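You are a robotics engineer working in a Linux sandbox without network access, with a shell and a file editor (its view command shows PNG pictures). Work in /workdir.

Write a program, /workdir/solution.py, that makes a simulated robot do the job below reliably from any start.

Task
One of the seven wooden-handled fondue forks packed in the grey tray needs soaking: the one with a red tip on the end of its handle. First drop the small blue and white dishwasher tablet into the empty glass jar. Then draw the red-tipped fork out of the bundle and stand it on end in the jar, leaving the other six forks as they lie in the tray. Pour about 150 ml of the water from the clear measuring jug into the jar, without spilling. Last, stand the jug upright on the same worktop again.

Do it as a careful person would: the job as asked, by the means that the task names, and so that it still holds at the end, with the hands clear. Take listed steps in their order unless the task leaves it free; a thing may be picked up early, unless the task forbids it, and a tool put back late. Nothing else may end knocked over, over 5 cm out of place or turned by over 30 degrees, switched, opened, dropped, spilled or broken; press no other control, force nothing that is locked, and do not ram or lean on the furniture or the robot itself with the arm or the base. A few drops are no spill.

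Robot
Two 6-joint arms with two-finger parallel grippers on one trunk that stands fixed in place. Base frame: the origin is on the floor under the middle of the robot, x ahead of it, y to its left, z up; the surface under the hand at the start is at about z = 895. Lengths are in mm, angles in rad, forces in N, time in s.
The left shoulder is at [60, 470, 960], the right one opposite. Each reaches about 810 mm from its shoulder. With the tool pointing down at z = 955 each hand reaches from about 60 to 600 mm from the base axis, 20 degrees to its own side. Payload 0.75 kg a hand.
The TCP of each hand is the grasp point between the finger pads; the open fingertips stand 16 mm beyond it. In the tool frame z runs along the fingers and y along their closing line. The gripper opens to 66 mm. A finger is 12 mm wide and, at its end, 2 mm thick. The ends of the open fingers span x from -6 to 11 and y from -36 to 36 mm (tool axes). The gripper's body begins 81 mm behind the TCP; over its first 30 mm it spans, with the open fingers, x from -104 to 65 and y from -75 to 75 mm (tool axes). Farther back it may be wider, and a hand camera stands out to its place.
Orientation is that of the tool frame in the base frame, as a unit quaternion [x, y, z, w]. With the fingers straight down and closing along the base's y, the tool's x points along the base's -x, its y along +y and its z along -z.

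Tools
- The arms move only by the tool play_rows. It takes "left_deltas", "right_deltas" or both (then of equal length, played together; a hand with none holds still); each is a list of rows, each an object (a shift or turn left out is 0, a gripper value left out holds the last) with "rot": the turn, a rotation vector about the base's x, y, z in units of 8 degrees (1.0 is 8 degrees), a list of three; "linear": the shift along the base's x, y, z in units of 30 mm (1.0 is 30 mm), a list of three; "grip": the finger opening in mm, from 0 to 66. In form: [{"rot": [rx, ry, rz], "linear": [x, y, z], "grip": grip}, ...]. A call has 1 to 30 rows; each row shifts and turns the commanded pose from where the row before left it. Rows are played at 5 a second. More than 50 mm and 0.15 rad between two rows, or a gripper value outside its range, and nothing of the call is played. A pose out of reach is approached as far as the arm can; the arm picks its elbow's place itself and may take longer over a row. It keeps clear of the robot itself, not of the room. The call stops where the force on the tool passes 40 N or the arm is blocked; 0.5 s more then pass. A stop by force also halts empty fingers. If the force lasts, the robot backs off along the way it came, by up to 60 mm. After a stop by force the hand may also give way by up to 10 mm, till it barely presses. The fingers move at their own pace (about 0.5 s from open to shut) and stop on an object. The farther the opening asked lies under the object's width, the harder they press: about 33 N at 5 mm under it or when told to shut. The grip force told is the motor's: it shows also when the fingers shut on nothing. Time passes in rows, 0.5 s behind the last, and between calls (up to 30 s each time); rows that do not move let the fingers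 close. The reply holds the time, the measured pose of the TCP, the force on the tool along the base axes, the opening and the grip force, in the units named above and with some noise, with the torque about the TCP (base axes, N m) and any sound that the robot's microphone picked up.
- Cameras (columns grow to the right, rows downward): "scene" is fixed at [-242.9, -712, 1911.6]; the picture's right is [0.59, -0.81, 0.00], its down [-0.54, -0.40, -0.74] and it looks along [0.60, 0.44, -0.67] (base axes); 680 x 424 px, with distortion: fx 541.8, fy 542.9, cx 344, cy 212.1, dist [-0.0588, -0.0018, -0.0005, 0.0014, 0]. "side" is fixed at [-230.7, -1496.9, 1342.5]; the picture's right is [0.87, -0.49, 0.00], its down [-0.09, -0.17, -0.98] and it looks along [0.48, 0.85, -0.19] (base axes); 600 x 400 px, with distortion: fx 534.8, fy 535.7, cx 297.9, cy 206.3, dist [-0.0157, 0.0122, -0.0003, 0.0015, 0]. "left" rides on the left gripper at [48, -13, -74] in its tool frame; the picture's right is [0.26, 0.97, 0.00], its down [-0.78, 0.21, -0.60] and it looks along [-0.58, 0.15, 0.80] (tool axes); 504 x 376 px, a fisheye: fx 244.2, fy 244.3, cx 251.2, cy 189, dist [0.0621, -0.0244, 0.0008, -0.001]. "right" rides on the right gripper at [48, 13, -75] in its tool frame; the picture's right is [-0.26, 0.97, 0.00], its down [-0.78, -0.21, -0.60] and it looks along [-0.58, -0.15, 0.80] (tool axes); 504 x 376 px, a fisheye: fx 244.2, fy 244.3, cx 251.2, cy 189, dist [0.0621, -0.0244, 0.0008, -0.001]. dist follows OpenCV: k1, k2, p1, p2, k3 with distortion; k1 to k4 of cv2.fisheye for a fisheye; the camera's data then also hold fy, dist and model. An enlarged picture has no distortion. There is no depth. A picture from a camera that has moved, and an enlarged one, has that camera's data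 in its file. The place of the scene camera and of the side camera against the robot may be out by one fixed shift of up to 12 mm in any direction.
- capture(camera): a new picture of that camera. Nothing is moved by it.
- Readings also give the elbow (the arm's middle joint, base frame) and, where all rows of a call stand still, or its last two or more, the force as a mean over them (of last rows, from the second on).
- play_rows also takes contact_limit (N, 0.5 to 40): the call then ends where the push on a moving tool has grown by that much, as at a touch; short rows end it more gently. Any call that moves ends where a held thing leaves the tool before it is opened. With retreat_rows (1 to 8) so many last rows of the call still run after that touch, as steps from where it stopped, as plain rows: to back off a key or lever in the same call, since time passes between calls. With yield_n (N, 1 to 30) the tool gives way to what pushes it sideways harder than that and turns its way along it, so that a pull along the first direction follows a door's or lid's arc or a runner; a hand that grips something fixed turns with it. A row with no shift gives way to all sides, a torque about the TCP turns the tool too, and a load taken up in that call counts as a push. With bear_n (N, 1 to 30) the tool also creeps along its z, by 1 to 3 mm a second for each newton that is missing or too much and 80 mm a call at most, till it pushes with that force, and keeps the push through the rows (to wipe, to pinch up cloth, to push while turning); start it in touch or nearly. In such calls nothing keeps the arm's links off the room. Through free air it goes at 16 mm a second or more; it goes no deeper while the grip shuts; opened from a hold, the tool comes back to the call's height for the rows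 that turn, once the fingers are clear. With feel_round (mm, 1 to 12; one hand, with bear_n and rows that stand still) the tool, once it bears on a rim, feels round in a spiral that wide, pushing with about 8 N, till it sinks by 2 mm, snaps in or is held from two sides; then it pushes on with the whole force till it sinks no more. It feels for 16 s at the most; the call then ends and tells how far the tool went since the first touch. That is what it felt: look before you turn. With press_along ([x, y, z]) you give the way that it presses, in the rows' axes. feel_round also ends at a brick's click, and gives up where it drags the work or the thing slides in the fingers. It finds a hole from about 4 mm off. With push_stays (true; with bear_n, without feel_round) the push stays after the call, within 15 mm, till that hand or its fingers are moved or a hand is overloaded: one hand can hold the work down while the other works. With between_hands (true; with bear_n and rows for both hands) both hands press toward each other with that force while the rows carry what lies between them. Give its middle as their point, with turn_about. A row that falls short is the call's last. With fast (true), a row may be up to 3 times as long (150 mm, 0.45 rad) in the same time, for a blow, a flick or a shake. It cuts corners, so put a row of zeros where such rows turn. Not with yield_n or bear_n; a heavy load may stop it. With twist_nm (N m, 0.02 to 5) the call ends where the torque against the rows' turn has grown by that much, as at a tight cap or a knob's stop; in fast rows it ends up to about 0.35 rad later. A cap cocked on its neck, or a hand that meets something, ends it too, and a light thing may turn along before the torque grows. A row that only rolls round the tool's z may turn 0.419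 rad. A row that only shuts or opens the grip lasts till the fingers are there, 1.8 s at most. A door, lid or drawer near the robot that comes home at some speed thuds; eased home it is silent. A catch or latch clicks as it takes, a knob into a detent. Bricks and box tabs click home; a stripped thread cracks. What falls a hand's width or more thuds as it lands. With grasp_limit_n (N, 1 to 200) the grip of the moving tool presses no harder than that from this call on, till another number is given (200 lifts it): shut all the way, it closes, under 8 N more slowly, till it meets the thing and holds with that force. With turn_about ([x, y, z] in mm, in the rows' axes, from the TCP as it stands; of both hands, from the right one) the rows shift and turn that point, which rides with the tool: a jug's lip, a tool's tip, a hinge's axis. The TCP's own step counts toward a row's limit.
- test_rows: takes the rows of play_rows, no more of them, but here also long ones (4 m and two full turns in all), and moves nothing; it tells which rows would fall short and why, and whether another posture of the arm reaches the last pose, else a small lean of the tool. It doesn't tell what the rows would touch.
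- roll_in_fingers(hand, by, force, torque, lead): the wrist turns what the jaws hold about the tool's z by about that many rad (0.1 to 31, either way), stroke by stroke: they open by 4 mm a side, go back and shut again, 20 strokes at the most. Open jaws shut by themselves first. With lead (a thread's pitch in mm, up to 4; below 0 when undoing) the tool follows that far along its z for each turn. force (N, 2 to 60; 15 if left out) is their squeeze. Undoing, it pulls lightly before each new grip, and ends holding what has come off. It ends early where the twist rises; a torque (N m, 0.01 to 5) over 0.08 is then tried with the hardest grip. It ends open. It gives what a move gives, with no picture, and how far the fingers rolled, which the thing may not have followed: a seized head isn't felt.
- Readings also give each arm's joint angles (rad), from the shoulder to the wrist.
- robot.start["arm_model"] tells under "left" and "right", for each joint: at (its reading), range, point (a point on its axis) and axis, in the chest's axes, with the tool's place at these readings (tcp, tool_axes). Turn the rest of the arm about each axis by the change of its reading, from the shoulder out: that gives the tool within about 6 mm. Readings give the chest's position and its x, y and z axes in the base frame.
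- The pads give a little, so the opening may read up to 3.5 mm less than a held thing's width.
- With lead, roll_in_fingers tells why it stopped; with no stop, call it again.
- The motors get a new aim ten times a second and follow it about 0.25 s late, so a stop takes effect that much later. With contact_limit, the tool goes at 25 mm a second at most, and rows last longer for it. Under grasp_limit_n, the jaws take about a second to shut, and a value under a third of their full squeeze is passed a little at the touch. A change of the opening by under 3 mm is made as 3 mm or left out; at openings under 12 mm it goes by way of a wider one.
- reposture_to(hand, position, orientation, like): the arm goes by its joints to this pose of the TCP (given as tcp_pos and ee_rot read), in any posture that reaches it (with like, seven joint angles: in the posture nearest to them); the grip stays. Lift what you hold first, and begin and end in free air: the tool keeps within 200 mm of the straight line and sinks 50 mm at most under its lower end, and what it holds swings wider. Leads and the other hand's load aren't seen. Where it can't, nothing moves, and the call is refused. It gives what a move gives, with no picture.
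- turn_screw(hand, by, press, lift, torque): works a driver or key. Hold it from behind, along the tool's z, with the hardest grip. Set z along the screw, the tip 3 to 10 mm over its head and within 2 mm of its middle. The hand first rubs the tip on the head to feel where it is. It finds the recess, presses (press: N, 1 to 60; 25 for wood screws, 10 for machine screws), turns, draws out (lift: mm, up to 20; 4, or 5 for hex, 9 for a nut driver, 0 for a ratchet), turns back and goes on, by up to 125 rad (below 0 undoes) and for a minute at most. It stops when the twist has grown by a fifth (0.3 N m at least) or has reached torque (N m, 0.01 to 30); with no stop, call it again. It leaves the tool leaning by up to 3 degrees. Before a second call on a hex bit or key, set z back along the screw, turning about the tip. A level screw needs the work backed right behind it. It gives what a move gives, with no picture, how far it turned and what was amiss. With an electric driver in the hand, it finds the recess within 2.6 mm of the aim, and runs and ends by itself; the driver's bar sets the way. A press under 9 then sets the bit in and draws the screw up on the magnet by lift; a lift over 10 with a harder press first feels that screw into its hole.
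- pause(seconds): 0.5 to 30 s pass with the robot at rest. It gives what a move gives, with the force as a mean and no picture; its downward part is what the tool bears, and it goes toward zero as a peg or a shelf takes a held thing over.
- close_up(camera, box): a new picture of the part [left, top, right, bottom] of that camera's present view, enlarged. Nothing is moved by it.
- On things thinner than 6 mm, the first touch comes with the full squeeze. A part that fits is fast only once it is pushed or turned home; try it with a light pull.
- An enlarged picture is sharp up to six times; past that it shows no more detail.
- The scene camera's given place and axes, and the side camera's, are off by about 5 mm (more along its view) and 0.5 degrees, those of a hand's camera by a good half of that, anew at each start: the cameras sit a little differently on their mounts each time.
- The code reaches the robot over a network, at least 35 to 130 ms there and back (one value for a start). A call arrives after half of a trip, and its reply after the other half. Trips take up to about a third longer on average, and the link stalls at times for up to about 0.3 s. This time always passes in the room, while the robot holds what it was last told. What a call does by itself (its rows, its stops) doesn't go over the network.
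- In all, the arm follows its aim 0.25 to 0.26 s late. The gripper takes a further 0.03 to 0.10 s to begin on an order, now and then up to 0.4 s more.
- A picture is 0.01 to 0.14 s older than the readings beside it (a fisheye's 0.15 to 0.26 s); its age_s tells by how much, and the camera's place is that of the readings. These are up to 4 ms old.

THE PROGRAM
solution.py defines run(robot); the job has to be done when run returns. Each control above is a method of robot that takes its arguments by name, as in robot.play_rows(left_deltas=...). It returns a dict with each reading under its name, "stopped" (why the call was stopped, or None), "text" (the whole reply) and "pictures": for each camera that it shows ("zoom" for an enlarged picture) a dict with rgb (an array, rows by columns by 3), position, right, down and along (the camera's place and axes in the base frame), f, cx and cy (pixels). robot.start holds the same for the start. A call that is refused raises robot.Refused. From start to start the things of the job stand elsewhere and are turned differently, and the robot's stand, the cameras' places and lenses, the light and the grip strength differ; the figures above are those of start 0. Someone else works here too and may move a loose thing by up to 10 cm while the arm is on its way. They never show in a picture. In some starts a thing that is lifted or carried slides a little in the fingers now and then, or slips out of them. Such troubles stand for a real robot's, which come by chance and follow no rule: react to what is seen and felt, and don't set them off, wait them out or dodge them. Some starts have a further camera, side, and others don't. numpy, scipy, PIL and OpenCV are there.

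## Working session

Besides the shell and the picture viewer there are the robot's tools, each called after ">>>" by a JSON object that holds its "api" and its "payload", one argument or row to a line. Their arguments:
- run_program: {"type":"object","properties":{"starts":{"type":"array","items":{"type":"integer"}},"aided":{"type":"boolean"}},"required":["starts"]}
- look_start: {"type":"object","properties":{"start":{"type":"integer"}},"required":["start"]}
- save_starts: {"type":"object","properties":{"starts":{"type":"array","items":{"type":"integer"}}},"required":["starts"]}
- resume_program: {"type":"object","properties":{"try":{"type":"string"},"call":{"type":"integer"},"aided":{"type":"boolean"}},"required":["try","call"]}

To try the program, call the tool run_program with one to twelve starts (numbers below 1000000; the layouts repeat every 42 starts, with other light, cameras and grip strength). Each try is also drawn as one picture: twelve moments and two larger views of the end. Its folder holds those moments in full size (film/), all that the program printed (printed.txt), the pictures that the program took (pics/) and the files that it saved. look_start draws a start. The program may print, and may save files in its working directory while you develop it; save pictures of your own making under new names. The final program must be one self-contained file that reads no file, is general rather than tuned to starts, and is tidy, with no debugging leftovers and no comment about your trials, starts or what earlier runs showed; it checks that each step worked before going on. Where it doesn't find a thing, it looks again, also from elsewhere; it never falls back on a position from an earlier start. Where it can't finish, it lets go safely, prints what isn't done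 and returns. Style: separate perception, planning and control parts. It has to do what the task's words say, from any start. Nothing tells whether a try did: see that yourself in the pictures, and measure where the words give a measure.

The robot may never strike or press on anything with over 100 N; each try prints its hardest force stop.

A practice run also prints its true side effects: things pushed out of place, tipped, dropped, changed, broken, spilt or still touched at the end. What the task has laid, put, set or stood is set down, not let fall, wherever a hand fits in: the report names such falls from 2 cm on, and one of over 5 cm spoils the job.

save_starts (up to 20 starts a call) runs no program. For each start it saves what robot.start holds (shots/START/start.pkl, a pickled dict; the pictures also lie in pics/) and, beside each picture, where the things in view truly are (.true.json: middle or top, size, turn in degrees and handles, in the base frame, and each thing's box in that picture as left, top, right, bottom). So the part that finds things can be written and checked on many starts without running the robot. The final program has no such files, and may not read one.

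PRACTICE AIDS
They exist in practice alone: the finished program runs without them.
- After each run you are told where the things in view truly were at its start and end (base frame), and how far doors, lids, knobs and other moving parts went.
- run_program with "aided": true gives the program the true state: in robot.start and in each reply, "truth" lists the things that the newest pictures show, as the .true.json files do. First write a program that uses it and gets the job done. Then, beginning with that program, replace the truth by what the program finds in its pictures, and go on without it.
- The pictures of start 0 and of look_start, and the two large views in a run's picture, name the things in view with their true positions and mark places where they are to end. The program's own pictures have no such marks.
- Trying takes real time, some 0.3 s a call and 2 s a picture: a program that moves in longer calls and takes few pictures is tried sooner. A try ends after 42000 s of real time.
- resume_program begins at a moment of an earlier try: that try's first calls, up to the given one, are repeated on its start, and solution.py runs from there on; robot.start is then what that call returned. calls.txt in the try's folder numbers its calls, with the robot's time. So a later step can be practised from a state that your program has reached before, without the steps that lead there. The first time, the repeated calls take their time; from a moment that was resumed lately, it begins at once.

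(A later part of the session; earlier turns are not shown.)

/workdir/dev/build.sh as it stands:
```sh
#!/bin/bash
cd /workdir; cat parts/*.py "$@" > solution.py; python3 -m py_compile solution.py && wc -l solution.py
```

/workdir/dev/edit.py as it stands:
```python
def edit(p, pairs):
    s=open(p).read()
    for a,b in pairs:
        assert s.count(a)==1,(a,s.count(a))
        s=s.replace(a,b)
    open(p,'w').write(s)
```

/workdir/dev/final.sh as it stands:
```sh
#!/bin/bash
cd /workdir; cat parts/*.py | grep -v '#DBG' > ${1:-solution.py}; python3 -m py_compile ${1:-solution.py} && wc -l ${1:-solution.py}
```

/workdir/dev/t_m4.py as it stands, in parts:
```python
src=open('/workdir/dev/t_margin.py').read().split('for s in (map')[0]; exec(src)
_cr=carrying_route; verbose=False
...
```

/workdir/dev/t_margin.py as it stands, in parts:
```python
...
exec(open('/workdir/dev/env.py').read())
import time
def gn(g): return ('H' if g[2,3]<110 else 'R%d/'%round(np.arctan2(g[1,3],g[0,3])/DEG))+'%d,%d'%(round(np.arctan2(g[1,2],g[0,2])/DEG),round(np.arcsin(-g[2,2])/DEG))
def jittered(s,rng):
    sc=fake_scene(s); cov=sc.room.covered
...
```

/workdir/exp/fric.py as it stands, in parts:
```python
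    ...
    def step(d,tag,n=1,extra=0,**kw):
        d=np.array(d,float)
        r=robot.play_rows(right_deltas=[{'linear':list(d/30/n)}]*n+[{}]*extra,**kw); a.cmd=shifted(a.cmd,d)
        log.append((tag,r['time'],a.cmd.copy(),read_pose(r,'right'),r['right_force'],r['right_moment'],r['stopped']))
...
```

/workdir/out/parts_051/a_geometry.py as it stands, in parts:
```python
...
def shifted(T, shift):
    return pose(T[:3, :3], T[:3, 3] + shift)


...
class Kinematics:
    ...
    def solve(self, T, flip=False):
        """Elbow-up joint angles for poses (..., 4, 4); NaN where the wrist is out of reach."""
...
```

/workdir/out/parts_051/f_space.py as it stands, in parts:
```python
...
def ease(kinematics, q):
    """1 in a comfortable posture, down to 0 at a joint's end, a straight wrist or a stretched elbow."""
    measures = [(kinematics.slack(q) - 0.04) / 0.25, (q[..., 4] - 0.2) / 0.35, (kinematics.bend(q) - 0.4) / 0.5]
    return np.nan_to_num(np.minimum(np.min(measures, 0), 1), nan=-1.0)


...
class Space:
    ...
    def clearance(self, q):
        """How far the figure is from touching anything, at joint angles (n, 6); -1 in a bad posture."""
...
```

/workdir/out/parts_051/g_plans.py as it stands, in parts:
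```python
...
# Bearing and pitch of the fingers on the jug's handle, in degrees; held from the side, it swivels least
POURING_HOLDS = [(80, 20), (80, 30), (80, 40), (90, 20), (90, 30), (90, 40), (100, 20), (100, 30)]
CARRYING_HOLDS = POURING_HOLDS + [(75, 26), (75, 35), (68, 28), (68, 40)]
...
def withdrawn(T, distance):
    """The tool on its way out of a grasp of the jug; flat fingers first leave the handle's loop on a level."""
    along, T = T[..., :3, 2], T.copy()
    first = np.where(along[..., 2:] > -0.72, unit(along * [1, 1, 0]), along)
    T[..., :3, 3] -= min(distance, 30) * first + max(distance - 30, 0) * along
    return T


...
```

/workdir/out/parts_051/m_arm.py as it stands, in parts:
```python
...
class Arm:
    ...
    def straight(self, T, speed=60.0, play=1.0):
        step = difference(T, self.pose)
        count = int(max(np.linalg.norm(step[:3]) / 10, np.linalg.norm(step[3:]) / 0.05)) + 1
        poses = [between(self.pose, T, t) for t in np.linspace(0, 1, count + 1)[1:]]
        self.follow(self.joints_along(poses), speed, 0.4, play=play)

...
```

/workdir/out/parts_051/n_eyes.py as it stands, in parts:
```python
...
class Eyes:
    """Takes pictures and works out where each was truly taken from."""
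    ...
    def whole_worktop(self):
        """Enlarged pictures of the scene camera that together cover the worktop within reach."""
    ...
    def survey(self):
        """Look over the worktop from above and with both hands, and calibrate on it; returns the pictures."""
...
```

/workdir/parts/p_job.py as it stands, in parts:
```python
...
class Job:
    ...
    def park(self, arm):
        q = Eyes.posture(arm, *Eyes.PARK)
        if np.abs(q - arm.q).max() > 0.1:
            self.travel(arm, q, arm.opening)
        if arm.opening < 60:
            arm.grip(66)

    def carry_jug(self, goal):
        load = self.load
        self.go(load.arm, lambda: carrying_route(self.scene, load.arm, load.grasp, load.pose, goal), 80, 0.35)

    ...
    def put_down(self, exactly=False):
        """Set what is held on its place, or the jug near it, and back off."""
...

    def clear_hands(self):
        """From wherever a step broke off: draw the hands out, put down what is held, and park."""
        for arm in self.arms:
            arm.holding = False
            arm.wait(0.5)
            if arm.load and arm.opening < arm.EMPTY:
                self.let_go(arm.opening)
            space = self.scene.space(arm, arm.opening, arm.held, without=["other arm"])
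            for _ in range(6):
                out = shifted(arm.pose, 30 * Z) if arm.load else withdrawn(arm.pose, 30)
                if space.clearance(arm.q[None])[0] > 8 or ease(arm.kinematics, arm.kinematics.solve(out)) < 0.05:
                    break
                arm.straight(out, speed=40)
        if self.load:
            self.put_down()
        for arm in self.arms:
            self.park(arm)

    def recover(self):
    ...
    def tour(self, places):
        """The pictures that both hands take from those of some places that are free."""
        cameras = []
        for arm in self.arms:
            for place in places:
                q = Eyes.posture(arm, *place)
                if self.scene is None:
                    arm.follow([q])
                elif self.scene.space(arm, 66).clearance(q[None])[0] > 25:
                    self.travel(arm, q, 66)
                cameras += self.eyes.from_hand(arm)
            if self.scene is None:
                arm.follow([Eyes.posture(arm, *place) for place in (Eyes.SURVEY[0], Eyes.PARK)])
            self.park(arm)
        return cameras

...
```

```bash
cd /workdir && python3 - <<'E'
import sys; sys.path.insert(0,'dev')
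from edit import edit
edit('parts/p_job.py',[
('''    def carry_jug(self, goal):
''','''    def park_both(self):
        for arm in self.arms:
            self.park(arm)

    def carry_jug(self, goal):
'''),
('''    def clear_hands(self):
''','''    def draw_out(self, arm):
        """Bring a hand into free air: empty fingers first back out from round things, then the hand rises."""
        for backing, steps in ((True, 0 if arm.load else 4), (False, 6)):
            space = self.scene.space(arm, arm.opening, arm.held, without=["other arm"], low=backing)
            for _ in range(steps):
                out = withdrawn(arm.pose, 30) if backing else shifted(arm.pose, 30 * Z)
                q = arm.kinematics.solve(out)
                room, room_then = space.clearance(np.array([arm.q, q]))
                if room > 8 or room_then < room - 10 or ease(arm.kinematics, q) < 0.05:
                    break
                arm.straight(out, speed=40)

    def clear_hands(self):
'''),
('''            space = self.scene.space(arm, arm.opening, arm.held, without=["other arm"])
            for _ in range(6):
                out = shifted(arm.pose, 30 * Z) if arm.load else withdrawn(arm.pose, 30)
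                if space.clearance(arm.q[None])[0] > 8 or ease(arm.kinematics, arm.kinematics.solve(out)) < 0.05:
                    break
                arm.straight(out, speed=40)
        if self.load:
            self.put_down()
        for arm in self.arms:
            self.park(arm)
''','''            self.draw_out(arm)
        if self.load:
            self.put_down()
        self.park_both()
'''),
('''        if self.scene is None:
            cameras = self.eyes.survey()
        else:
            for arm in self.arms:
                self.park(arm)
            cameras = self.eyes.whole_worktop() + self.tour(Eyes.SURVEY)
''','''        cameras = self.eyes.survey() if self.scene is None else self.eyes.whole_worktop() + self.tour(Eyes.SURVEY)
'''),
('''                step()
            except''','''                step()
                self.park_both()
            except'''),
])
edit('parts/g_plans.py',[
('(90, 30), (90, 40), (100, 20), (100, 30)]','(90, 30), (100, 20), (100, 30)]'),
])
edit('dev/t_margin.py',[
('import time\n','import time\nif os.environ.get("OLD"): POURING_HOLDS.append((90,40)); CARRYING_HOLDS.append((90,40))\n'),
])
E
export OMP_NUM_THREADS=1; (N=2 OLD=1 python3 dev/t_margin.py > out/margin_old.txt 2>&1 &) ; N=2 python3 dev/t_margin.py > out/margin_new.txt 2>&1; sleep 20; wc -l out/margin_*.txt
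```

```text
Still running in the background as job /tmp/bash_jobs.1000/e34d0a6ed74e (pid 9345).
```

```bash
cd /workdir && paste -d'\n' <(sed 's/^/old /' out/margin_old.txt) <(sed 's/^/new /' out/margin_new.txt) | sed 's/ [0-9]*s$//' | awk 'NR%2{a=$0;next}{if(substr(a,5)!=substr($0,5)){print a;print $0}}'; echo; grep -c NO out/margin_*.txt; grep NO out/margin_new.txt
```

```text
old 3 [-120] rH100,30>lH90,20 5.7 | [90] rH90,40>rH-100,20 5.4
new 3 [-120] rH100,30>lH90,20 5.7 | [120] rH90,30>rH-100,20 5.4
old 4 [30] lR47/130,50>lH-80,40 5.3 | [30] lR47/130,50>lH-90,40 5.8
new 4 [30] lR47/130,50>lH-80,40 5.3 | [30] lR47/130,50>lH-80,40 5.7
old 6 [120] rH80,30>rH-100,20 5.7 | [0] rH90,40 5.3
new 6 [120] rH80,30>rH-100,20 5.7 | [-30] rH90,30 4.9
old 7 [-30] rR72/155,50>lH90,20 5.7 | [-120] rR72/155,50>lH90,20 5.7
new 7 [-60] rR72/155,50>lH90,20 5.8 | [-120] rR72/155,50>lH90,20 5.7
old 8 [-90] lH-100,30>lH80,20 5.6 | [60] lH-100,30>lH-90,40 5.1
new 8 [-90] lH-100,30>lH80,20 5.6 | [60] lH-100,30>lH-80,20 5.1
old 11 [-60] rH90,40>lH90,40 5.8 | [-90] rH100,30>lH90,30 5.9
new 11 [-60] rH100,30>lH90,20 5.8 | [-60] rH100,30>lH90,20 5.9
old 12 [30] rH90,20 5.9 | [-90] rH90,40 5.2
new 12 [30] rH90,20 5.9 | [0] rH90,20 5.7
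old 17 [90] rH-90,40 5.8 | [90] rH-90,40 5.8
new 17 [90] rH-100,30 5.7 | [90] rH-100,30 5.7
old 18 [30] rH80,40>rH80,40>rH90,40>lH-90,40 5.8 | [-90] rH80,20>lH90,20 5.8
new 18 [30] rH80,40>rH80,40>rH80,40>lH-100,20 5.7 | [-90] rH80,20>lH90,20 5.8
old 19 [-90] rR-72/-155,50>lH90,40 5.7 | [-90] rR-72/-155,50>lH80,40 5.0
new 19 [-90] rR-72/-155,50>lH80,40 5.1 | [-90] rR-72/-155,50>lH80,40 5.0
old 20 [0] rR-71/-155,70>rH90,40 5.8 | [0] rR-71/-155,70>rH90,20 5.9
new 20 [0] rR-71/-155,70>rH100,30 5.7 | [0] rR-71/-155,70>rH90,20 5.9
old 25 [-30] rR109/25,70>rH90,40 5.8 | [-30] rR109/25,70>rH90,20 5.7
new 25 [-30] rR84/0,70>rH80,40 5.7 | [-30] rR109/25,70>rH90,20 5.7
old 27 [-60] rH100,20>lH90,20 5.9 | [-90] rH80,20>lH80,30 5.7
new 27 [-60] rH100,20>lH90,20 5.9 | [-90] rH80,30>lH80,30 5.7
old 29 [0] lH-75,35>lH-90,40 5.5 | [0] lH-80,30 3.9
new 29 [0] lH-75,35>lH-80,40 5.2 | [0] lH-80,30 3.9
old 31 [-60] rH90,20>lH90,40 5.8 | [-60] rH90,20>lH90,20 5.9
new 31 [-90] rH90,20>lH80,20 5.6 | [-60] rH90,20>lH90,20 5.9
old 33 [30] rH-80,40>lH-90,40 5.4 | [30] rH-80,40>lH-90,40 5.4
new 33 [0] rH-80,40>lH-80,40 5.3 | [30] rH-80,40>lH-80,40 5.5
old 36 [150] rH-90,20 3.8 | [0] rH-90,40>rH90,20 4.4
new 36 [150] rH-90,20 3.8 | [0] rH-90,30>rH90,20 3.9
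old 37 [30] rH75,35>lH-90,40 5.3 | [-90] lH-68,40>lH90,20 5.9
new 37 [30] rH80,40>lH-80,40 4.6 | [-90] lH-68,40>lH90,20 5.9
old 38 [-30] rH-75,26>lH-90,30 5.8 | [-30] rH-75,26>lH-90,40 5.6
new 38 [-60] rH-75,26>lH-90,30 5.5 | [-30] rH-75,26>lH-80,30 5.6
old 40 [120] rH-100,20 5.0 | [-30] rH-90,40>rH90,30 5.3
new 40 [120] rH-100,20 5.0 | [-30] rH-90,30>rH100,30 5.5
old 41 [0] rH-68,40>lH-90,40 5.7 | [30] rH-90,40>lH-90,40 5.3
new 41 [0] rH-68,40>lH-80,40 5.7 | [30] rH-100,30>lH-80,40 5.1

out/margin_new.txt:0
out/margin_old.txt:0
```

```bash
cd /workdir && python3 - <<'E'
import sys; sys.path.insert(0,'dev')
from edit import edit
edit('parts/g_plans.py',[('(90, 30), (100, 20), (100, 30)]','(90, 30), (100, 20)]')])
E
export OMP_NUM_THREADS=1; (N=3 python3 dev/t_margin.py $(seq 0 2 41) > out/margin_a.txt 2>&1 &) ; N=3 python3 dev/t_margin.py $(seq 1 2 41) > out/margin_b.txt 2>&1; sleep 25; sort -n out/margin_a.txt out/margin_b.txt
```

```text
0 [-30] rR-97/-180,50>lH90,20 5.0 | [150] rR97/180,50>rH-100,20 4.5 | [-60] rR-97/-180,50>lH80,20 3.9 27s
1 [120] rR-122/155,50>rH-100,20 5.6 | [-30] rR-122/155,50>rH90,30 5.4 | [-30] rR-122/155,50>rH90,30 5.6 22s
2 [30] rR72/155,50>rH90,20 5.9 | [30] rR72/155,50>rH90,20 5.9 | [30] rR72/155,50>rH90,20 5.9 49s
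3 [90] rH90,30>rH-100,20>rH-100,20 5.3 | [120] rH90,30>rH-100,20 5.3 | [90] rH80,40>rH-100,20 5.4 48s
4 [30] lR47/130,50>lH-80,40 5.3 | [30] lR47/130,50>lH-80,40 5.7 | [30] rH-90,30>lH-80,40 5.4 18s
5 [0] rH90,30 5.9 | [0] rH90,30 5.9 | [0] rH90,30 5.9 18s
6 [120] rH80,30>rH-100,20 5.7 | [-30] rH90,30 4.9 | [120] rR-97/-180,50>rH-100,20 5.7 30s
7 [-60] rR72/155,50>lH90,20 5.8 | [-120] rR72/155,50>lH90,20 5.7 | [-60] rR72/155,50>lH90,20 5.9 24s
8 [-90] lH-90,30>lH90,20 5.8 | [30] lH-90,30>lH-80,40 5.1 | [-90] lH-90,30>lH90,20 5.8 15s
9 [-90] rH90,30>lH80,40 5.2 | [-150] rH90,30>lH80,40 5.3 | [-90] rH90,30>lH80,40 5.6 27s
10 [120] rH-90,30 5.2 | [150] rH-90,30 4.5 | [120] rH-100,20 5.2 69s
11 [-60] rH80,40>lH80,20 5.7 | [-60] rH90,30>lH80,40 5.7 | [-90] rH90,30>lH80,20 5.3 26s
12 [30] rH90,20 5.9 | [0] rH90,20 5.7 | [0] rH90,20 5.8 17s
13 [-120] rH100,20>lH90,20 5.5 | [-120] rH100,20>lH90,20 5.7 | [0] rH100,20 4.8 24s
14 [120] rR47/130,50>rH-100,20 5.7 | [-30] rR-147/130,50>rH80,30 5.6 | [90] rR-97/-180,50>rH-100,20 5.7 28s
15 [-90] rH90,30>lH100,20 5.7 | [-60] rH90,30>lH90,20 5.6 | [-30] rH90,30>lH-100,20 5.6 14s
16 [-30] rH-75,35>lH-80,30 5.3 | [-30] rH-80,30>lH-80,30 5.3 | [-30] rH-75,35>lH-90,30 5.6 26s
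17 [90] rH-80,40 5.5 | [90] rH-80,40 5.5 | [90] rH-80,40 5.6 14s
18 [30] rH80,40>rH80,40>rH80,40>lH-100,20 5.7 | [-90] rH80,20>lH90,20 5.8 | [30] rH80,20>lH-80,40 5.7 19s
19 [-90] rR-72/-155,50>lH80,40 5.1 | [-90] rR-72/-155,50>lH80,40 5.0 | [-60] rR-72/-155,50>lH80,40 5.7 28s
20 [0] rR-71/-155,70>rH90,30 5.6 | [0] rR-71/-155,70>rH90,20 5.9 | [0] rR-46/-130,70>rH90,30 5.8 32s
21 [-120] rR-97/-180,50>lH90,20 5.8 | [-120] rR72/155,50>lH100,20 5.5 | [-120] rR72/155,50>lH100,20 5.5 42s
22 [-60] rH90,30>lH90,20 5.8 | [-120] rH90,30>lH90,20 5.3 | [-60] rH90,30>lH90,30 5.6 17s
23 [30] rH68,40>rH90,20 5.9 | [0] rH80,40 4.5 | [150] rH75,35>rH-80,40 5.2 19s
24 [-90] lH80,40 5.7 | [-90] lH80,40 5.7 | [-60] lH80,40 5.7 20s
25 [-30] rR84/0,70>rH80,40 5.7 | [-30] rR109/25,70>rH90,20 5.7 | [-30] rR84/0,70>rH80,40 5.6 14s
26 [0] rH80,30 5.3 | [-30] rH80,30 5.4 | [-30] rH80,30 5.5 12s
27 [-60] rH100,20>lH90,20 5.9 | [-90] rH80,20>lH80,30 5.7 | [-90] rH90,20>lH80,20 5.7 21s
28 [-90] rR-122/155,50>lH80,40 5.1 | [-60] rR47/130,50>lH90,30 4.8 | [-60] rR-122/155,50>lH80,40 5.2 23s
29 [0] lH-75,35>lH-80,40 5.2 | [0] lH-80,30 3.9 | [0] lH-75,35>lH-80,40 5.0 11s
30 [-30] rH80,20 4.6 | [-30] rH80,20 4.5 | [-30] rH80,20 4.6 27s
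31 [-90] rH90,20>lH80,20 5.6 | [-60] rH90,20>lH90,20 5.9 | [-30] rH90,20>lH80,20 5.6 20s
32 [0] rR-122/155,50>rH100,20 4.8 | [0] rR-122/155,50>rH100,20 4.6 | [0] rR-122/155,50>rH100,20 4.8 36s
33 [0] rH-80,40>lH-80,40 5.3 | [30] rH-80,40>lH-80,40 5.5 | [0] rH-80,30>lH-80,40 5.4 23s
34 [90] rR147/-130,50>rH-100,20 5.3 | [90] rR122/-155,50>rH-100,20 5.2 | [0] rR-47/-130,50>rH100,20 5.7 38s
35 [30] rH-75,35>lH-80,40 5.1 | [-120] rH-90,30>lH80,40 4.3 | [-150] rH-90,30>lH80,40 4.6 30s
37 [30] rH80,40>lH-80,40 4.6 | [-90] lH-68,40>lH90,20 5.9 | [-60] rH90,20>lH90,30 5.7 18s
39 [30] rH90,20 5.9 | [0] rH90,20 5.9 | [0] rH90,20 5.9 23s
41 [0] rH-68,40>lH-80,40 5.7 | [30] rH-68,40>lH-80,40 5.5 | [-30] rH-90,30>lH-90,30 4.9 40s
```

```bash
cd /workdir && sleep 45; tail -3 out/margin_a.txt; dev/final.sh && python3 dev/lint.py solution.py | head -3; dev/build.sh dev/rec.py; rm -rf out/parts_055; cp -r parts out/parts_055
```

```text
32 [0] rR-122/155,50>rH100,20 4.8 | [0] rR-122/155,50>rH100,20 4.6 | [0] rR-122/155,50>rH100,20 4.8 36s
34 [90] rR147/-130,50>rH-100,20 5.3 | [90] rR122/-155,50>rH-100,20 5.2 | [0] rR-47/-130,50>rH100,20 5.7 38s
36 [150] rH-90,20 3.8 | [0] rH-90,30>rH90,20 3.9 | [-30] rH-80,40>rH90,20 4.5 35s
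2533 solution.py
unused attrs set()
lines >120: 0 >130: 0 max 120
['                print(f"While clearing the hands: {mishap}.")', '                print(f"While {words}: {mishap}.")', '        print(f"Done: the tablet and the fork are in the jar, with about {job.full - job.water:.0f} ml of water.")', '        print(f"Given up: {trouble}. Not done: {\'; \'.join(undone) or \'the last check\'}.")', '            print(f"The hands could not be cleared either: {trouble}.")']
2623 solution.py
```

>>> {"api": "run_program", "payload": {
  "starts": [1233,1270,1277,1285,1296,1300]
}}

```text
start 1233: the program ran to its end; ended at 665 s after 402 calls; force stops 0; side effects: none; picture: runs/055_start1233/film.png
truly, at the start (base frame, mm): dishwasher tablet middle [384.0, 148.0, 902.0], turned -49.0 degrees; empty jar middle [534.0, 83.0, 957.0], turned 108.0 degrees; fondue fork middle [370.0, -160.0, 916.0], turned -90.0 degrees; empty jar top [534.0, 83.0, 901.0], turned 108.0 degrees; measuring jug middle [557.0, -87.0, 965.0], turned -86.0 degrees; right worktop top [480.0, -250.0, 895.0], turned -90.0 degrees; fondue fork middle [349.0, -160.0, 916.0], turned -90.0 degrees; fondue fork middle [391.0, -160.0, 916.0], turned -90.0 degrees; thermometer button middle [366.0, -582.0, 917.0], slid to -0.0 (shut 0.0, open 5.0); probe thermometer middle [402.0, -681.0, 904.0], turned -160.0 degrees; kettle switch middle [603.0, -438.0, 933.0], turned to 0.0 degrees (shut 0.0, open 14.0); fork tray middle [370.0, -163.0, 910.0], turned 0.0 degrees; kettle lid middle [701.0, -385.0, 1110.0], turned to -0.0 degrees (shut 0.0, open 82.0); top utensil drawer middle [495.0, -505.0, 796.0], slid to 0.0 (shut 0.0, open 410.0); fondue fork middle [307.0, -160.0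, 916.0], turned -90.0 degrees; fondue fork middle [328.0, -160.0, 916.0], turned -90.0 degrees
truly, at the end (base frame, mm): dishwasher tablet middle [545.0, 70.0, 908.0], turned 50.0 degrees; empty jar middle [534.0, 83.0, 957.0], turned 108.0 degrees; fondue fork middle [532.0, 60.0, 1012.0], turned 87.0 degrees; empty jar top [534.0, 83.0, 901.0], turned 108.0 degrees; measuring jug middle [383.0, 61.0, 965.0], turned -86.0 degrees; right worktop top [480.0, -250.0, 895.0], turned -90.0 degrees; fondue fork middle [349.0, -160.0, 916.0], turned -90.0 degrees; fondue fork middle [391.0, -160.0, 916.0], turned -90.0 degrees; thermometer button middle [366.0, -582.0, 917.0], slid to -0.0 (shut 0.0, open 5.0); probe thermometer middle [402.0, -681.0, 904.0], turned -160.0 degrees; cooker front left knob middle [280.0, -870.0, 857.0], turned to 180.0 degrees (shut 180.0, open 0.0); cooker back left knob middle [280.0, -974.0, 857.0], turned to 180.0 degrees (shut 180.0, open 0.0)
truly, parts that move: thermometer button slides from 0 (shut) to 5 (open) mm: -0 at the start, -0 to -0 on the way, -0 at the end; kettle switch turns from 0 (shut) to 14 (open) degrees: 0 at the start, 0 to 0 on the way, 0 at the end; kettle lid turns from 0 (shut) to 82 (open) degrees: -0 at the start, -0 to -0 on the way, -0 at the end; top utensil drawer slides from 0 (shut) to 410 (open) mm: 0 at the start, 0 to 0 on the way, 0 at the end; cooker front left knob turns from 180 (shut) to 0 (open) degrees: 180 at the start, 180 to 180 on the way, 180 at the end; cooker back left knob turns from 180 (shut) to 0 (open) degrees: 180 at the start, 180 to 180 on the way, 180 at the end; tap spout turns from -25 (shut) to 55 (open) degrees: 0 at the start, 0 to 0 on the way, 0 at the end; top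 cutlery drawer slides from 0 (shut) to 410 (open) mm: 0 at the start, 0 to 0 on the way, 0 at the end
Done: the tablet and the fork are in the jar, with about 160 ml of water.

start 1270: the program ran to its end; ended at 639 s after 400 calls; force stops 0; side effects: none; picture: runs/055_start1270/film.png
truly, at the start (base frame, mm): dishwasher tablet middle [364.0, 56.0, 902.0], turned 22.0 degrees; empty jar middle [455.0, 58.0, 957.0], turned -162.0 degrees; fondue fork middle [370.0, -146.0, 916.0], turned -90.0 degrees; empty jar top [455.0, 58.0, 901.0], turned -162.0 degrees; measuring jug middle [541.0, -224.0, 965.0], turned 175.0 degrees; right worktop top [480.0, -450.0, 895.0], turned -90.0 degrees; fondue fork middle [349.0, -146.0, 916.0], turned -90.0 degrees; fondue fork middle [391.0, -146.0, 916.0], turned -90.0 degrees; tap spout middle [655.0, 490.0, 1033.0], turned to 0.0 degrees (shut -25.0, open 55.0); thermometer button middle [366.0, -782.0, 917.0], slid to -0.0 (shut 0.0, open 5.0); kettle switch middle [603.0, -638.0, 933.0], turned to 0.0 degrees (shut 0.0, open 14.0); fork tray middle [370.0, -149.0, 910.0], turned 0.0 degrees; kettle lid middle [701.0, -585.0, 1110.0], turned to -0.0 degrees (shut 0.0, open 82.0); probe thermometer middle [402.0, -881.0, 904.0], turned -160.0 degrees; fondue fork middle [307.0, -146.0, 916.0], turned -90.0 degrees; fondue fork middle [328.0, -146.0, 916.0], turned -90.0 degrees
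truly, at the end (base frame, mm): dishwasher tablet middle [468.0, 80.0, 919.0], turned 123.0 degrees; empty jar middle [455.0, 58.0, 957.0], turned -162.0 degrees; fondue fork middle [437.0, 75.0, 1008.0], turned -42.0 degrees; empty jar top [455.0, 58.0, 901.0], turned -162.0 degrees; measuring jug middle [539.0, -234.0, 965.0], turned 155.0 degrees; right worktop top [480.0, -450.0, 895.0], turned -90.0 degrees; fondue fork middle [349.0, -146.0, 916.0], turned -90.0 degrees; fondue fork middle [391.0, -146.0, 916.0], turned -90.0 degrees; thermometer button middle [366.0, -782.0, 917.0], slid to -0.0 (shut 0.0, open 5.0); probe thermometer middle [402.0, -881.0, 904.0], turned -160.0 degrees
truly, parts that move: tap spout turns from -25 (shut) to 55 (open) degrees: 0 at the start, 0 to 0 on the way, 0 at the end; thermometer button slides from 0 (shut) to 5 (open) mm: -0 at the start, -0 to -0 on the way, -0 at the end; kettle switch turns from 0 (shut) to 14 (open) degrees: 0 at the start, 0 to 0 on the way, 0 at the end; kettle lid turns from 0 (shut) to 82 (open) degrees: -0 at the start, -0 to -0 on the way, -0 at the end; top cutlery drawer slides from 0 (shut) to 410 (open) mm: 0 at the start, 0 to 0 on the way, 0 at the end; kitchen tap lever turns from 0 (shut) to 32 (open) degrees: -0 at the start, -0 to -0 on the way, -0 at the end; soap pump slides from 0 (shut) to 12 (open) mm: -0 at the start, -0 to -0 on the way, -0 at the end; compost bucket handle turns from 0 (shut) to 170 (open) degrees: -0 at the start, -0 to -0 on the way, -0 at the end
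Done: the tablet and the fork are in the jar, with about 145 ml of water.

start 1277: the program ran to its end; ended at 547 s after 326 calls; force stops 0; side effects: none; picture: runs/055_start1277/film.png
truly, at the start (base frame, mm): dishwasher tablet middle [274.0, -147.0, 902.0], turned -82.0 degrees; empty jar middle [479.0, -27.0, 957.0], turned -93.0 degrees; fondue fork middle [320.0, -300.0, 916.0], turned -90.0 degrees; empty jar top [479.0, -27.0, 901.0], turned -93.0 degrees; measuring jug middle [565.0, -235.0, 965.0], turned 63.0 degrees; right worktop top [430.0, -300.0, 895.0], turned -90.0 degrees; fondue fork middle [299.0, -300.0, 916.0], turned -90.0 degrees; fondue fork middle [341.0, -300.0, 916.0], turned -90.0 degrees; thermometer button middle [316.0, -632.0, 917.0], slid to -0.0 (shut 0.0, open 5.0); fork tray middle [320.0, -303.0, 910.0], turned 0.0 degrees; fondue fork middle [278.0, -300.0, 916.0], turned -90.0 degrees; probe thermometer middle [352.0, -731.0, 904.0], turned -160.0 degrees; fondue fork middle [257.0, -300.0, 916.0], turned -90.0 degrees; fondue fork middle [362.0, -300.0, 916.0], turned -90.0 degrees; fondue fork middle [383.0, -300.0, 916.0], turned -90.0 degrees; kettle switch middle [553.0, -488.0, 933.0], turned to 0.0 degrees (shut 0.0, open 14.0)
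truly, at the end (base frame, mm): dishwasher tablet middle [488.0, -13.0, 908.0], turned 52.0 degrees; empty jar middle [480.0, -32.0, 957.0], turned -94.0 degrees; fondue fork middle [482.0, -7.0, 1008.0], turned -93.0 degrees; empty jar top [480.0, -32.0, 901.0], turned -94.0 degrees; measuring jug middle [561.0, -230.0, 965.0], turned 42.0 degrees; right worktop top [430.0, -300.0, 895.0], turned -90.0 degrees; fondue fork middle [299.0, -300.0, 916.0], turned -90.0 degrees; fondue fork middle [341.0, -300.0, 916.0], turned -90.0 degrees; thermometer button middle [316.0, -632.0, 917.0], slid to -0.0 (shut 0.0, open 5.0); probe thermometer middle [352.0, -731.0, 904.0], turned -160.0 degrees; cooker front left knob middle [230.0, -920.0, 857.0], turned to 180.0 degrees (shut 180.0, open 0.0)
truly, parts that move: thermometer button slides from 0 (shut) to 5 (open) mm: -0 at the start, -0 to -0 on the way, -0 at the end; kettle switch turns from 0 (shut) to 14 (open) degrees: 0 at the start, 0 to 0 on the way, 0 at the end; tap spout turns from -25 (shut) to 55 (open) degrees: 0 at the start, 0 to 0 on the way, 0 at the end; cooker front left knob turns from 180 (shut) to 0 (open) degrees: 180 at the start, 180 to 180 on the way, 180 at the end; kitchen tap lever turns from 0 (shut) to 32 (open) degrees: -0 at the start, -0 to -0 on the way, -0 at the end; kettle lid turns from 0 (shut) to 82 (open) degrees: -0 at the start, -0 to -0 on the way, -0 at the end; top cutlery drawer slides from 0 (shut) to 410 (open) mm: 0 at the start, 0 to 0 on the way, 0 at the end; compost bucket handle turns from 0 (shut) to 170 (open) degrees: -0 at the start, -0 to -0 on the way, -0 at the end
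Done: the tablet and the fork are in the jar, with about 141 ml of water.

start 1285: the program ran to its end; ended at 698 s after 405 calls; force stops 0; side effects: none; picture: runs/055_start1285/film.png
truly, at the start (base frame, mm): dishwasher tablet middle [286.0, -132.0, 902.0], turned -67.0 degrees; empty jar middle [518.0, -173.0, 957.0], turned -117.0 degrees; fondue fork middle [320.0, -346.0, 916.0], turned -90.0 degrees; empty jar top [518.0, -173.0, 901.0], turned -117.0 degrees; measuring jug middle [468.0, -376.0, 965.0], turned 95.0 degrees; right worktop top [430.0, -350.0, 895.0], turned -90.0 degrees; fondue fork middle [299.0, -346.0, 916.0], turned -90.0 degrees; fondue fork middle [341.0, -346.0, 916.0], turned -90.0 degrees; fondue fork middle [257.0, -346.0, 916.0], turned -90.0 degrees; fondue fork middle [278.0, -346.0, 916.0], turned -90.0 degrees; fondue fork middle [362.0, -346.0, 916.0], turned -90.0 degrees; fondue fork middle [383.0, -346.0, 916.0], turned -90.0 degrees; fork tray middle [320.0, -349.0, 910.0], turned 0.0 degrees; tap spout middle [605.0, 590.0, 1033.0], turned to 0.0 degrees (shut -25.0, open 55.0); kitchen tap lever middle [714.0, 551.0, 1085.0], turned to -0.0 degrees (shut 0.0, open 32.0); smoked jug middle [586.0, 582.0, 1472.0], turned -90.0 degrees
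truly, at the end (base frame, mm): dishwasher tablet middle [523.0, -162.0, 919.0], turned 114.0 degrees; empty jar middle [518.0, -173.0, 957.0], turned -117.0 degrees; fondue fork middle [530.0, -151.0, 1008.0], turned -117.0 degrees; empty jar top [518.0, -173.0, 901.0], turned -117.0 degrees; measuring jug middle [507.0, -404.0, 965.0], turned 116.0 degrees; right worktop top [430.0, -350.0, 895.0], turned -90.0 degrees; fondue fork middle [299.0, -346.0, 916.0], turned -90.0 degrees; fondue fork middle [342.0, -345.0, 916.0], turned -90.0 degrees; thermometer button middle [316.0, -682.0, 917.0], slid to -0.0 (shut 0.0, open 5.0); probe thermometer middle [352.0, -781.0, 904.0], turned -160.0 degrees; cooker front left knob middle [230.0, -970.0, 857.0], turned to 180.0 degrees (shut 180.0, open 0.0)
truly, parts that move: tap spout turns from -25 (shut) to 55 (open) degrees: 0 at the start, 0 to 0 on the way, 0 at the end; kitchen tap lever turns from 0 (shut) to 32 (open) degrees: -0 at the start, -0 to -0 on the way, -0 at the end; thermometer button slides from 0 (shut) to 5 (open) mm: -0 at the start, -0 to -0 on the way, -0 at the end; cooker front left knob turns from 180 (shut) to 0 (open) degrees: 180 at the start, 180 to 180 on the way, 180 at the end; kettle lid turns from 0 (shut) to 82 (open) degrees: -0 at the start, -0 to -0 on the way, -0 at the end; kettle switch turns from 0 (shut) to 14 (open) degrees: 0 at the start, 0 to 0 on the way, 0 at the end; top cutlery drawer slides from 0 (shut) to 410 (open) mm: 0 at the start, 0 to 0 on the way, 0 at the end; soap pump slides from 0 (shut) to 12 (open) mm: -0 at the start, -0 to -0 on the way, -0 at the end
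Done: the tablet and the fork are in the jar, with about 146 ml of water.

start 1296: the program ran to its end; ended at 696 s after 399 calls; force stops 0; side effects: none; picture: runs/055_start1296/film.png
truly, at the start (base frame, mm): dishwasher tablet middle [280.0, 151.0, 902.0], turned -90.0 degrees; empty jar middle [390.0, 161.0, 957.0], turned -90.0 degrees; fondue fork middle [320.0, -46.0, 916.0], turned -90.0 degrees; empty jar top [390.0, 161.0, 901.0], turned -90.0 degrees; measuring jug middle [528.0, -180.0, 965.0], turned 86.0 degrees; right worktop top [430.0, -400.0, 895.0], turned -90.0 degrees; fondue fork middle [299.0, -46.0, 916.0], turned -90.0 degrees; fondue fork middle [341.0, -46.0, 916.0], turned -90.0 degrees; tap spout middle [605.0, 540.0, 1033.0], turned to 0.0 degrees (shut -25.0, open 55.0); thermometer button middle [316.0, -732.0, 917.0], slid to -0.0 (shut 0.0, open 5.0); kettle switch middle [553.0, -588.0, 933.0], turned to 0.0 degrees (shut 0.0, open 14.0); kettle lid middle [651.0, -535.0, 1110.0], turned to -0.0 degrees (shut 0.0, open 82.0); probe thermometer middle [352.0, -831.0, 904.0], turned -160.0 degrees; kettle middle [650.0, -563.0, 1009.0], turned -90.0 degrees; kitchen tap lever middle [714.0, 502.0, 1085.0], turned to -0.0 degrees (shut 0.0, open 32.0); smoked jug middle [586.0, 532.0, 1472.0], turned -90.0 degrees
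truly, at the end (base frame, mm): dishwasher tablet middle [393.0, 158.0, 908.0], turned -110.0 degrees; empty jar middle [390.0, 161.0, 957.0], turned -90.0 degrees; fondue fork middle [414.0, 160.0, 1012.0], turned -178.0 degrees; empty jar top [390.0, 161.0, 901.0], turned -90.0 degrees; measuring jug middle [508.0, -157.0, 965.0], turned 5.0 degrees; right worktop top [430.0, -400.0, 895.0], turned -90.0 degrees; fondue fork middle [299.0, -46.0, 916.0], turned -90.0 degrees; fondue fork middle [341.0, -46.0, 916.0], turned -90.0 degrees; thermometer button middle [316.0, -732.0, 917.0], slid to -0.0 (shut 0.0, open 5.0); probe thermometer middle [352.0, -831.0, 904.0], turned -160.0 degrees
truly, parts that move: tap spout turns from -25 (shut) to 55 (open) degrees: 0 at the start, 0 to 0 on the way, 0 at the end; thermometer button slides from 0 (shut) to 5 (open) mm: -0 at the start, -0 to -0 on the way, -0 at the end; kettle switch turns from 0 (shut) to 14 (open) degrees: 0 at the start, 0 to 0 on the way, 0 at the end; kettle lid turns from 0 (shut) to 82 (open) degrees: -0 at the start, -0 to -0 on the way, -0 at the end; kitchen tap lever turns from 0 (shut) to 32 (open) degrees: -0 at the start, -0 to -0 on the way, -0 at the end; top cutlery drawer slides from 0 (shut) to 410 (open) mm: 0 at the start, 0 to 0 on the way, 0 at the end; soap pump slides from 0 (shut) to 12 (open) mm: -0 at the start, -0 to -0 on the way, -0 at the end; compost bucket handle turns from 0 (shut) to 170 (open) degrees: -0 at the start, -0 to -0 on the way, -0 at the end
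Done: the tablet and the fork are in the jar, with about 149 ml of water.

start 1300: the program ran to its end; ended at 797 s after 455 calls; force stops 0; side effects: none; picture: runs/055_start1300/film.png
truly, at the start (base frame, mm): dishwasher tablet middle [306.0, 105.0, 902.0], turned 146.0 degrees; empty jar middle [496.0, 38.0, 957.0], turned 96.0 degrees; fondue fork middle [320.0, -78.0, 916.0], turned -90.0 degrees; empty jar top [496.0, 38.0, 901.0], turned 96.0 degrees; measuring jug middle [494.0, -110.0, 965.0], turned 168.0 degrees; right worktop top [430.0, -350.0, 895.0], turned -90.0 degrees; fondue fork middle [299.0, -78.0, 916.0], turned -90.0 degrees; fondue fork middle [341.0, -78.0, 916.0], turned -90.0 degrees; thermometer button middle [316.0, -682.0, 917.0], slid to -0.0 (shut 0.0, open 5.0); kettle switch middle [553.0, -538.0, 933.0], turned to 0.0 degrees (shut 0.0, open 14.0); tap spout middle [605.0, 590.0, 1033.0], turned to 0.0 degrees (shut -25.0, open 55.0); kettle lid middle [651.0, -485.0, 1110.0], turned to -0.0 degrees (shut 0.0, open 82.0); probe thermometer middle [352.0, -781.0, 904.0], turned -160.0 degrees; kettle middle [650.0, -513.0, 1009.0], turned -90.0 degrees; top utensil drawer middle [445.0, -605.0, 796.0], slid to 0.0 (shut 0.0, open 410.0); kitchen tap lever middle [714.0, 552.0, 1085.0], turned to -0.0 degrees (shut 0.0, open 32.0)
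truly, at the end (base frame, mm): dishwasher tablet middle [477.0, 34.0, 919.0], turned 52.0 degrees; empty jar middle [496.0, 38.0, 957.0], turned 96.0 degrees; fondue fork middle [480.0, 55.0, 1011.0], turned -56.0 degrees; empty jar top [496.0, 38.0, 901.0], turned 96.0 degrees; measuring jug middle [490.0, -119.0, 965.0], turned 148.0 degrees; right worktop top [430.0, -350.0, 895.0], turned -90.0 degrees; fondue fork middle [296.0, -77.0, 916.0], turned -89.0 degrees; fondue fork middle [340.0, -77.0, 916.0], turned -90.0 degrees; thermometer button middle [316.0, -682.0, 917.0], slid to -0.0 (shut 0.0, open 5.0); probe thermometer middle [352.0, -781.0, 904.0], turned -160.0 degrees; cooker front left knob middle [230.0, -970.0, 857.0], turned to 180.0 degrees (shut 180.0, open 0.0)
truly, parts that move: thermometer button slides from 0 (shut) to 5 (open) mm: -0 at the start, -0 to -0 on the way, -0 at the end; kettle switch turns from 0 (shut) to 14 (open) degrees: 0 at the start, 0 to 0 on the way, 0 at the end; tap spout turns from -25 (shut) to 55 (open) degrees: 0 at the start, 0 to 0 on the way, 0 at the end; kettle lid turns from 0 (shut) to 82 (open) degrees: -0 at the start, -0 to -0 on the way, -0 at the end; top utensil drawer slides from 0 (shut) to 410 (open) mm: 0 at the start, 0 to 0 on the way, 0 at the end; kitchen tap lever turns from 0 (shut) to 32 (open) degrees: -0 at the start, -0 to -0 on the way, -0 at the end; cooker front left knob turns from 180 (shut) to 0 (open) degrees: 180 at the start, 180 to 180 on the way, 180 at the end; top cutlery drawer slides from 0 (shut) to 410 (open) mm: 0 at the start, 0 to 0 on the way, 0 at the end
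While dropping the tablet into the jar: the tablet has been moved.
Done: the tablet and the fork are in the jar, with about 139 ml of water.
```

```bash
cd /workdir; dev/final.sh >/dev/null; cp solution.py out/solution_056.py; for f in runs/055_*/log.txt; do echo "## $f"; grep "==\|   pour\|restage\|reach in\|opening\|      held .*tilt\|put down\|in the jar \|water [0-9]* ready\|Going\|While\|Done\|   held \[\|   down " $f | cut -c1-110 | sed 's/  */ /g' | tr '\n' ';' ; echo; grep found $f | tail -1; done
```

```text
## runs/055_start1233/log.txt
== drop_tablet [25]; opening [25.1, 25.1, 25.1];== stand_fork [95]; opening [8.8, 8.8, 8.8]; held [[1.3, -1.8, 0.0], [1.8, -1.8, -0.0]]; held [[-0.3, 0.1, 0.0], [0.1, 0.0, 0.0]]; down [ 0.5 -0.5 3. ] prongs [ 1. 17.5 12. ];== fill_jar [193]; restage right [-87. 8. 79.] [381. 33.] -60; opening [7.3, 7.0, 7.0]; held 1.09 1 [ 0 -5 0 -2 0 0] tilt 3.6; held 1.12 1 [ 1 2 -1 2 0 0] tilt 1.5; put down [381. 33.] 1.7;== fill_jar [267]; pour left [-88. 8. 79.] 270 5.8; reach in 11.5; reach in 11.5; opening [11.5, 11.3, 11.3]; held 1.11 1 [-4 5 1 -1 0 3] tilt 4.9; held 1.07 1 [-8 1 -1 0 3 -5] tilt 2.4; held 1.28 1 [ 7 0 2 0 -3 -3] tilt 27.4; held 1.28 1 [-1 0 -2 -1 0 0] tilt 48.9; held 1.26 1 [1 0 0 0 0 0] tilt 57.1; water 238 ready 57.2 [335]; in the jar 155; held 1.23 1 [0 0 2 0 1 1] tilt 1.8; held 1.24 1 [ 2 1 0 1 -1 -1] tilt 0.5; put down [382. 34.] 2.4;Done: the tablet and the fork are in the jar, with about 160 ml of water.;
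   found [None, [662.0, -160.0], [535.0, 78.0], [385.0, 32.0]] -85 in jar True True water 78
## runs/055_start1270/log.txt
== drop_tablet [25]; opening [25.2, 25.2, 25.2];== stand_fork [99]; opening [8.8, 8.8, 8.8]; held [[-0.6, -2.2, 2.0], [-1.3, -1.3, 2.0]]; held [[-0.4, 1.0, 0.0], [1.0, 1.1, -0.0]]; down [-1.3 0.4 1.5] prongs [ 8.9 -15.1 10.8];== fill_jar [199]; restage right [ 32. -33. 126.] [ 486. -343.] 140; opening [2.8, 2.8, 2.8]; held 1.2 1 [-5 3 4 3 2 3] tilt 1.4; held 1.17 1 [ 0 0 -1 0 -1 0] tilt 1.1; put down [ 486. -343.] 0.9;== fill_jar [271]; pour right [-87. -8. 78.] 135 5.5; opening [8.4, 8.2, 8.2]; held 1.22 1 [-1 -1 0 0 1 1] tilt 4.9; held 1.34 1 [-2 -2 -3 -2 1 1] tilt 1.1; held 1.39 1 [-1 3 -2 1 0 0] tilt 29.5; held 1.43 1 [2 0 0 0 0 0] tilt 48.6; held 1.41 1 [-1 -1 1 0 0 0] tilt 56.9; water 234 ready 57.5 [338]; in the jar 144; held 1.33 1 [ 2 2 1 4 -2 -5] tilt 4.8; held 1.29 1 [0 0 1 0 1 0] tilt 0.7; put down [ 516. -223.] 0.9;Done: the tablet and the fork are in the jar, with about 145 ml of water.;
   found [None, [435.0, 17.0], [455.0, 57.0], [516.0, -225.0]] 155 in jar False True water 89
## runs/055_start1277/log.txt
== drop_tablet [25]; opening [35.1, 35.1, 35.1];== stand_fork [102]; opening [8.9, 8.9, 8.9]; held [[-0.9, 2.2, -4.1], [-1.3, -21.2, -5.2]]; held [[0.4, 0.8, 3.0], [-0.5, -0.7, 3.0]]; down [-1.3 -0.5 2.9] prongs [ -1. -11.4 11.5];== fill_jar [199]; pour right [-88. -8. 79.] 90 5.6; opening [8.1, 8.1, 8.1]; held 1.34 1 [-2 -4 2 1 0 -2] tilt 3.8; held 1.26 1 [-2 1 -2 -1 0 0] tilt 1.5; held 1.26 1 [ 2 -2 0 0 0 0] tilt 29.3; held 1.27 1 [ 0 -1 -1 -1 0 -1] tilt 50.2; held 1.32 1 [0 1 2 0 0 0] tilt 58.5; water 220 ready 58.4 [263]; in the jar 148; held 1.3 1 [-2 0 -1 0 -1 1] tilt 1.2; held 1.3 1 [1 0 2 0 0 0] tilt 1.5; put down [ 577. -213.]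 0.5;Done: the tablet and the fork are in the jar, with about 141 ml of water.;
   found [None, [576.0, -121.0], [481.0, -31.0], [579.0, -213.0]] 42 in jar True True water 79
## runs/055_start1285/log.txt
== drop_tablet [25]; opening [25.4, 25.4, 25.4];== stand_fork [98]; opening [9.0, 9.0, 9.0]; held [[-3.4, 2.1, -3.9], [3.3, 1.7, -4.0]]; held [[1.9, -1.3, 3.0], [-5.9, -0.2, 2.9]]; down [-0. 0.9 1. ] prongs [ -4. -10.5 10. ];== fill_jar [197]; restage right [-15. 44. 126.] [373. -87.] 60; opening [3.5, 3.5, 3.5]; held 1.1 163 [ 11 -11 5 -6 -2 6] tilt 0.3; held 1.21 1 [ 0 1 1 0 -1 1] tilt 2.3; put down [373. -87.] 1.7;== fill_jar [283]; pour right [-87. -8. 79.] 60 6.0; opening [7.4, 7.4, 7.4]; held 1.08 1 [-3 1 0 0 1 1] tilt 5.3; held 1.17 1 [ 0 -1 3 1 0 -1] tilt 0.8; held 1.16 1 [-2 1 -3 0 0 0] tilt 29.1; held 1.19 1 [ 1 0 0 0 -1 1] tilt 48.3; held 1.21 1 [-1 0 1 0 1 -1] tilt 58.3; water 234 ready 57.5 [342]; in the jar 146; held 1.18 1 [ 2 0 2 0 -1 -1] tilt 0.9; held 1.14 1 [ 2 -2 0 -1 -1 0] tilt 1.2; put down [ 493. -387.] 1.2;Done: the tablet and the fork are in the jar, with about 146 ml of water.;
   found [None, [681.0, 146.0], [517.0, -178.0], [493.0, -388.0]] 114 in jar False True water 88
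## runs/055_start1296/log.txt
== drop_tablet [27]; opening [25.1, 25.1, 25.1];== stand_fork [104]; opening [8.9, 8.9, 8.9]; held [[-1.0, 0.6, 1.0], [-2.3, -1.1, 1.0]]; held [[0.4, 0.1, 1.0], [-1.3, -1.0, 1.0]]; down [0.5 0.7 1. ] prongs [-28.7 0.7 9.6];== fill_jar [197]; restage right [-87. -8. 78.] [ 472. -308.] 20; opening [8.2, 8.2, 8.2]; held 1.26 1 [ 1 -2 1 0 -1 0] tilt 3.8; held 1.18 1 [-3 0 2 0 1 1] tilt 2.1; put down [ 472. -308.] 0.3;== fill_jar [273]; pour right [-87. 8. 79.] 345 4.8; opening [7.9, 7.9, 7.9]; held 1.18 1 [-3 -4 1 -2 1 -5] tilt 5.3; held 1.35 1 [-3 2 2 2 1 4] tilt 1.5; held 1.46 1 [ 1 -1 1 1 -1 -1] tilt 29.0; held 1.34 1 [ 1 0 -1 0 0 0] tilt 50.5; held 1.34 1 [ 0 1 0 1 0 -1] tilt 59.1; water 206 ready 59.4 [331]; in the jar 154; held 1.37 1 [ 0 -1 2 0 0 1] tilt 1.8; held 1.16 1 [ 2 -3 -3 -2 -1 -2] tilt 2.2; put down [ 532. -158.] 6.7;Done: the tablet and the fork are in the jar, with about 149 ml of water.;
   found [None, [602.0, 38.0], [391.0, 158.0], [534.0, -157.0]] 5 in jar True True water 56
## runs/055_start1300/log.txt
== drop_tablet [27];While dropping the tablet into the jar: the tablet has been moved.;== drop_tablet [69]; opening [25.1, 25.1, 25.1];== stand_fork [141]; opening [8.9, 8.9, 8.9]; held [[-1.0, -3.5, 2.1], [-3.0, 5.7, 1.9]]; held [[0.9, 1.6, 0.0], [-3.1, -4.3, -0.1]]; down [0.1 0.6 1.6] prongs [ 8.6 -15.7 10.7];== fill_jar [244]; restage right [-86. -8. 79.] [322. 195.] 100; opening [7.8, 7.6, 7.6]; held 1.29 1 [-2 1 1 0 0 2] tilt 4.4; held 1.38 1 [ 3 1 0 0 0 -1] tilt 0.5; put down [322. 195.] 3.7;== fill_jar [329]; pour right [-87. -8. 79.] 105 3.9; opening [7.6, 7.3, 7.3]; held 1.39 1 [1 3 5 0 0 1] tilt 4.2; held 1.23 1 [-2 -4 -5 0 0 0] tilt 0.3; held 1.2 1 [ 0 3 0 1 1 -1] tilt 30.3; held 1.34 1 [1 1 0 0 0 0] tilt 47.9;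 held 1.37 1 [0 0 1 0 0 0] tilt 56.6; water 245 ready 56.7 [389]; in the jar 140; held 1.26 1 [-1 -1 -1 -1 -1 1] tilt 2.4; held 1.34 1 [1 1 4 0 0 1] tilt 0.5; put down [ 472. -105.] 0.1;Done: the tablet and the fork are in the jar, with about 139 ml of water.;
   found [None, [515.0, 27.0], [498.0, 38.0], [471.0, -106.0]] 148 in jar True True water 107
```

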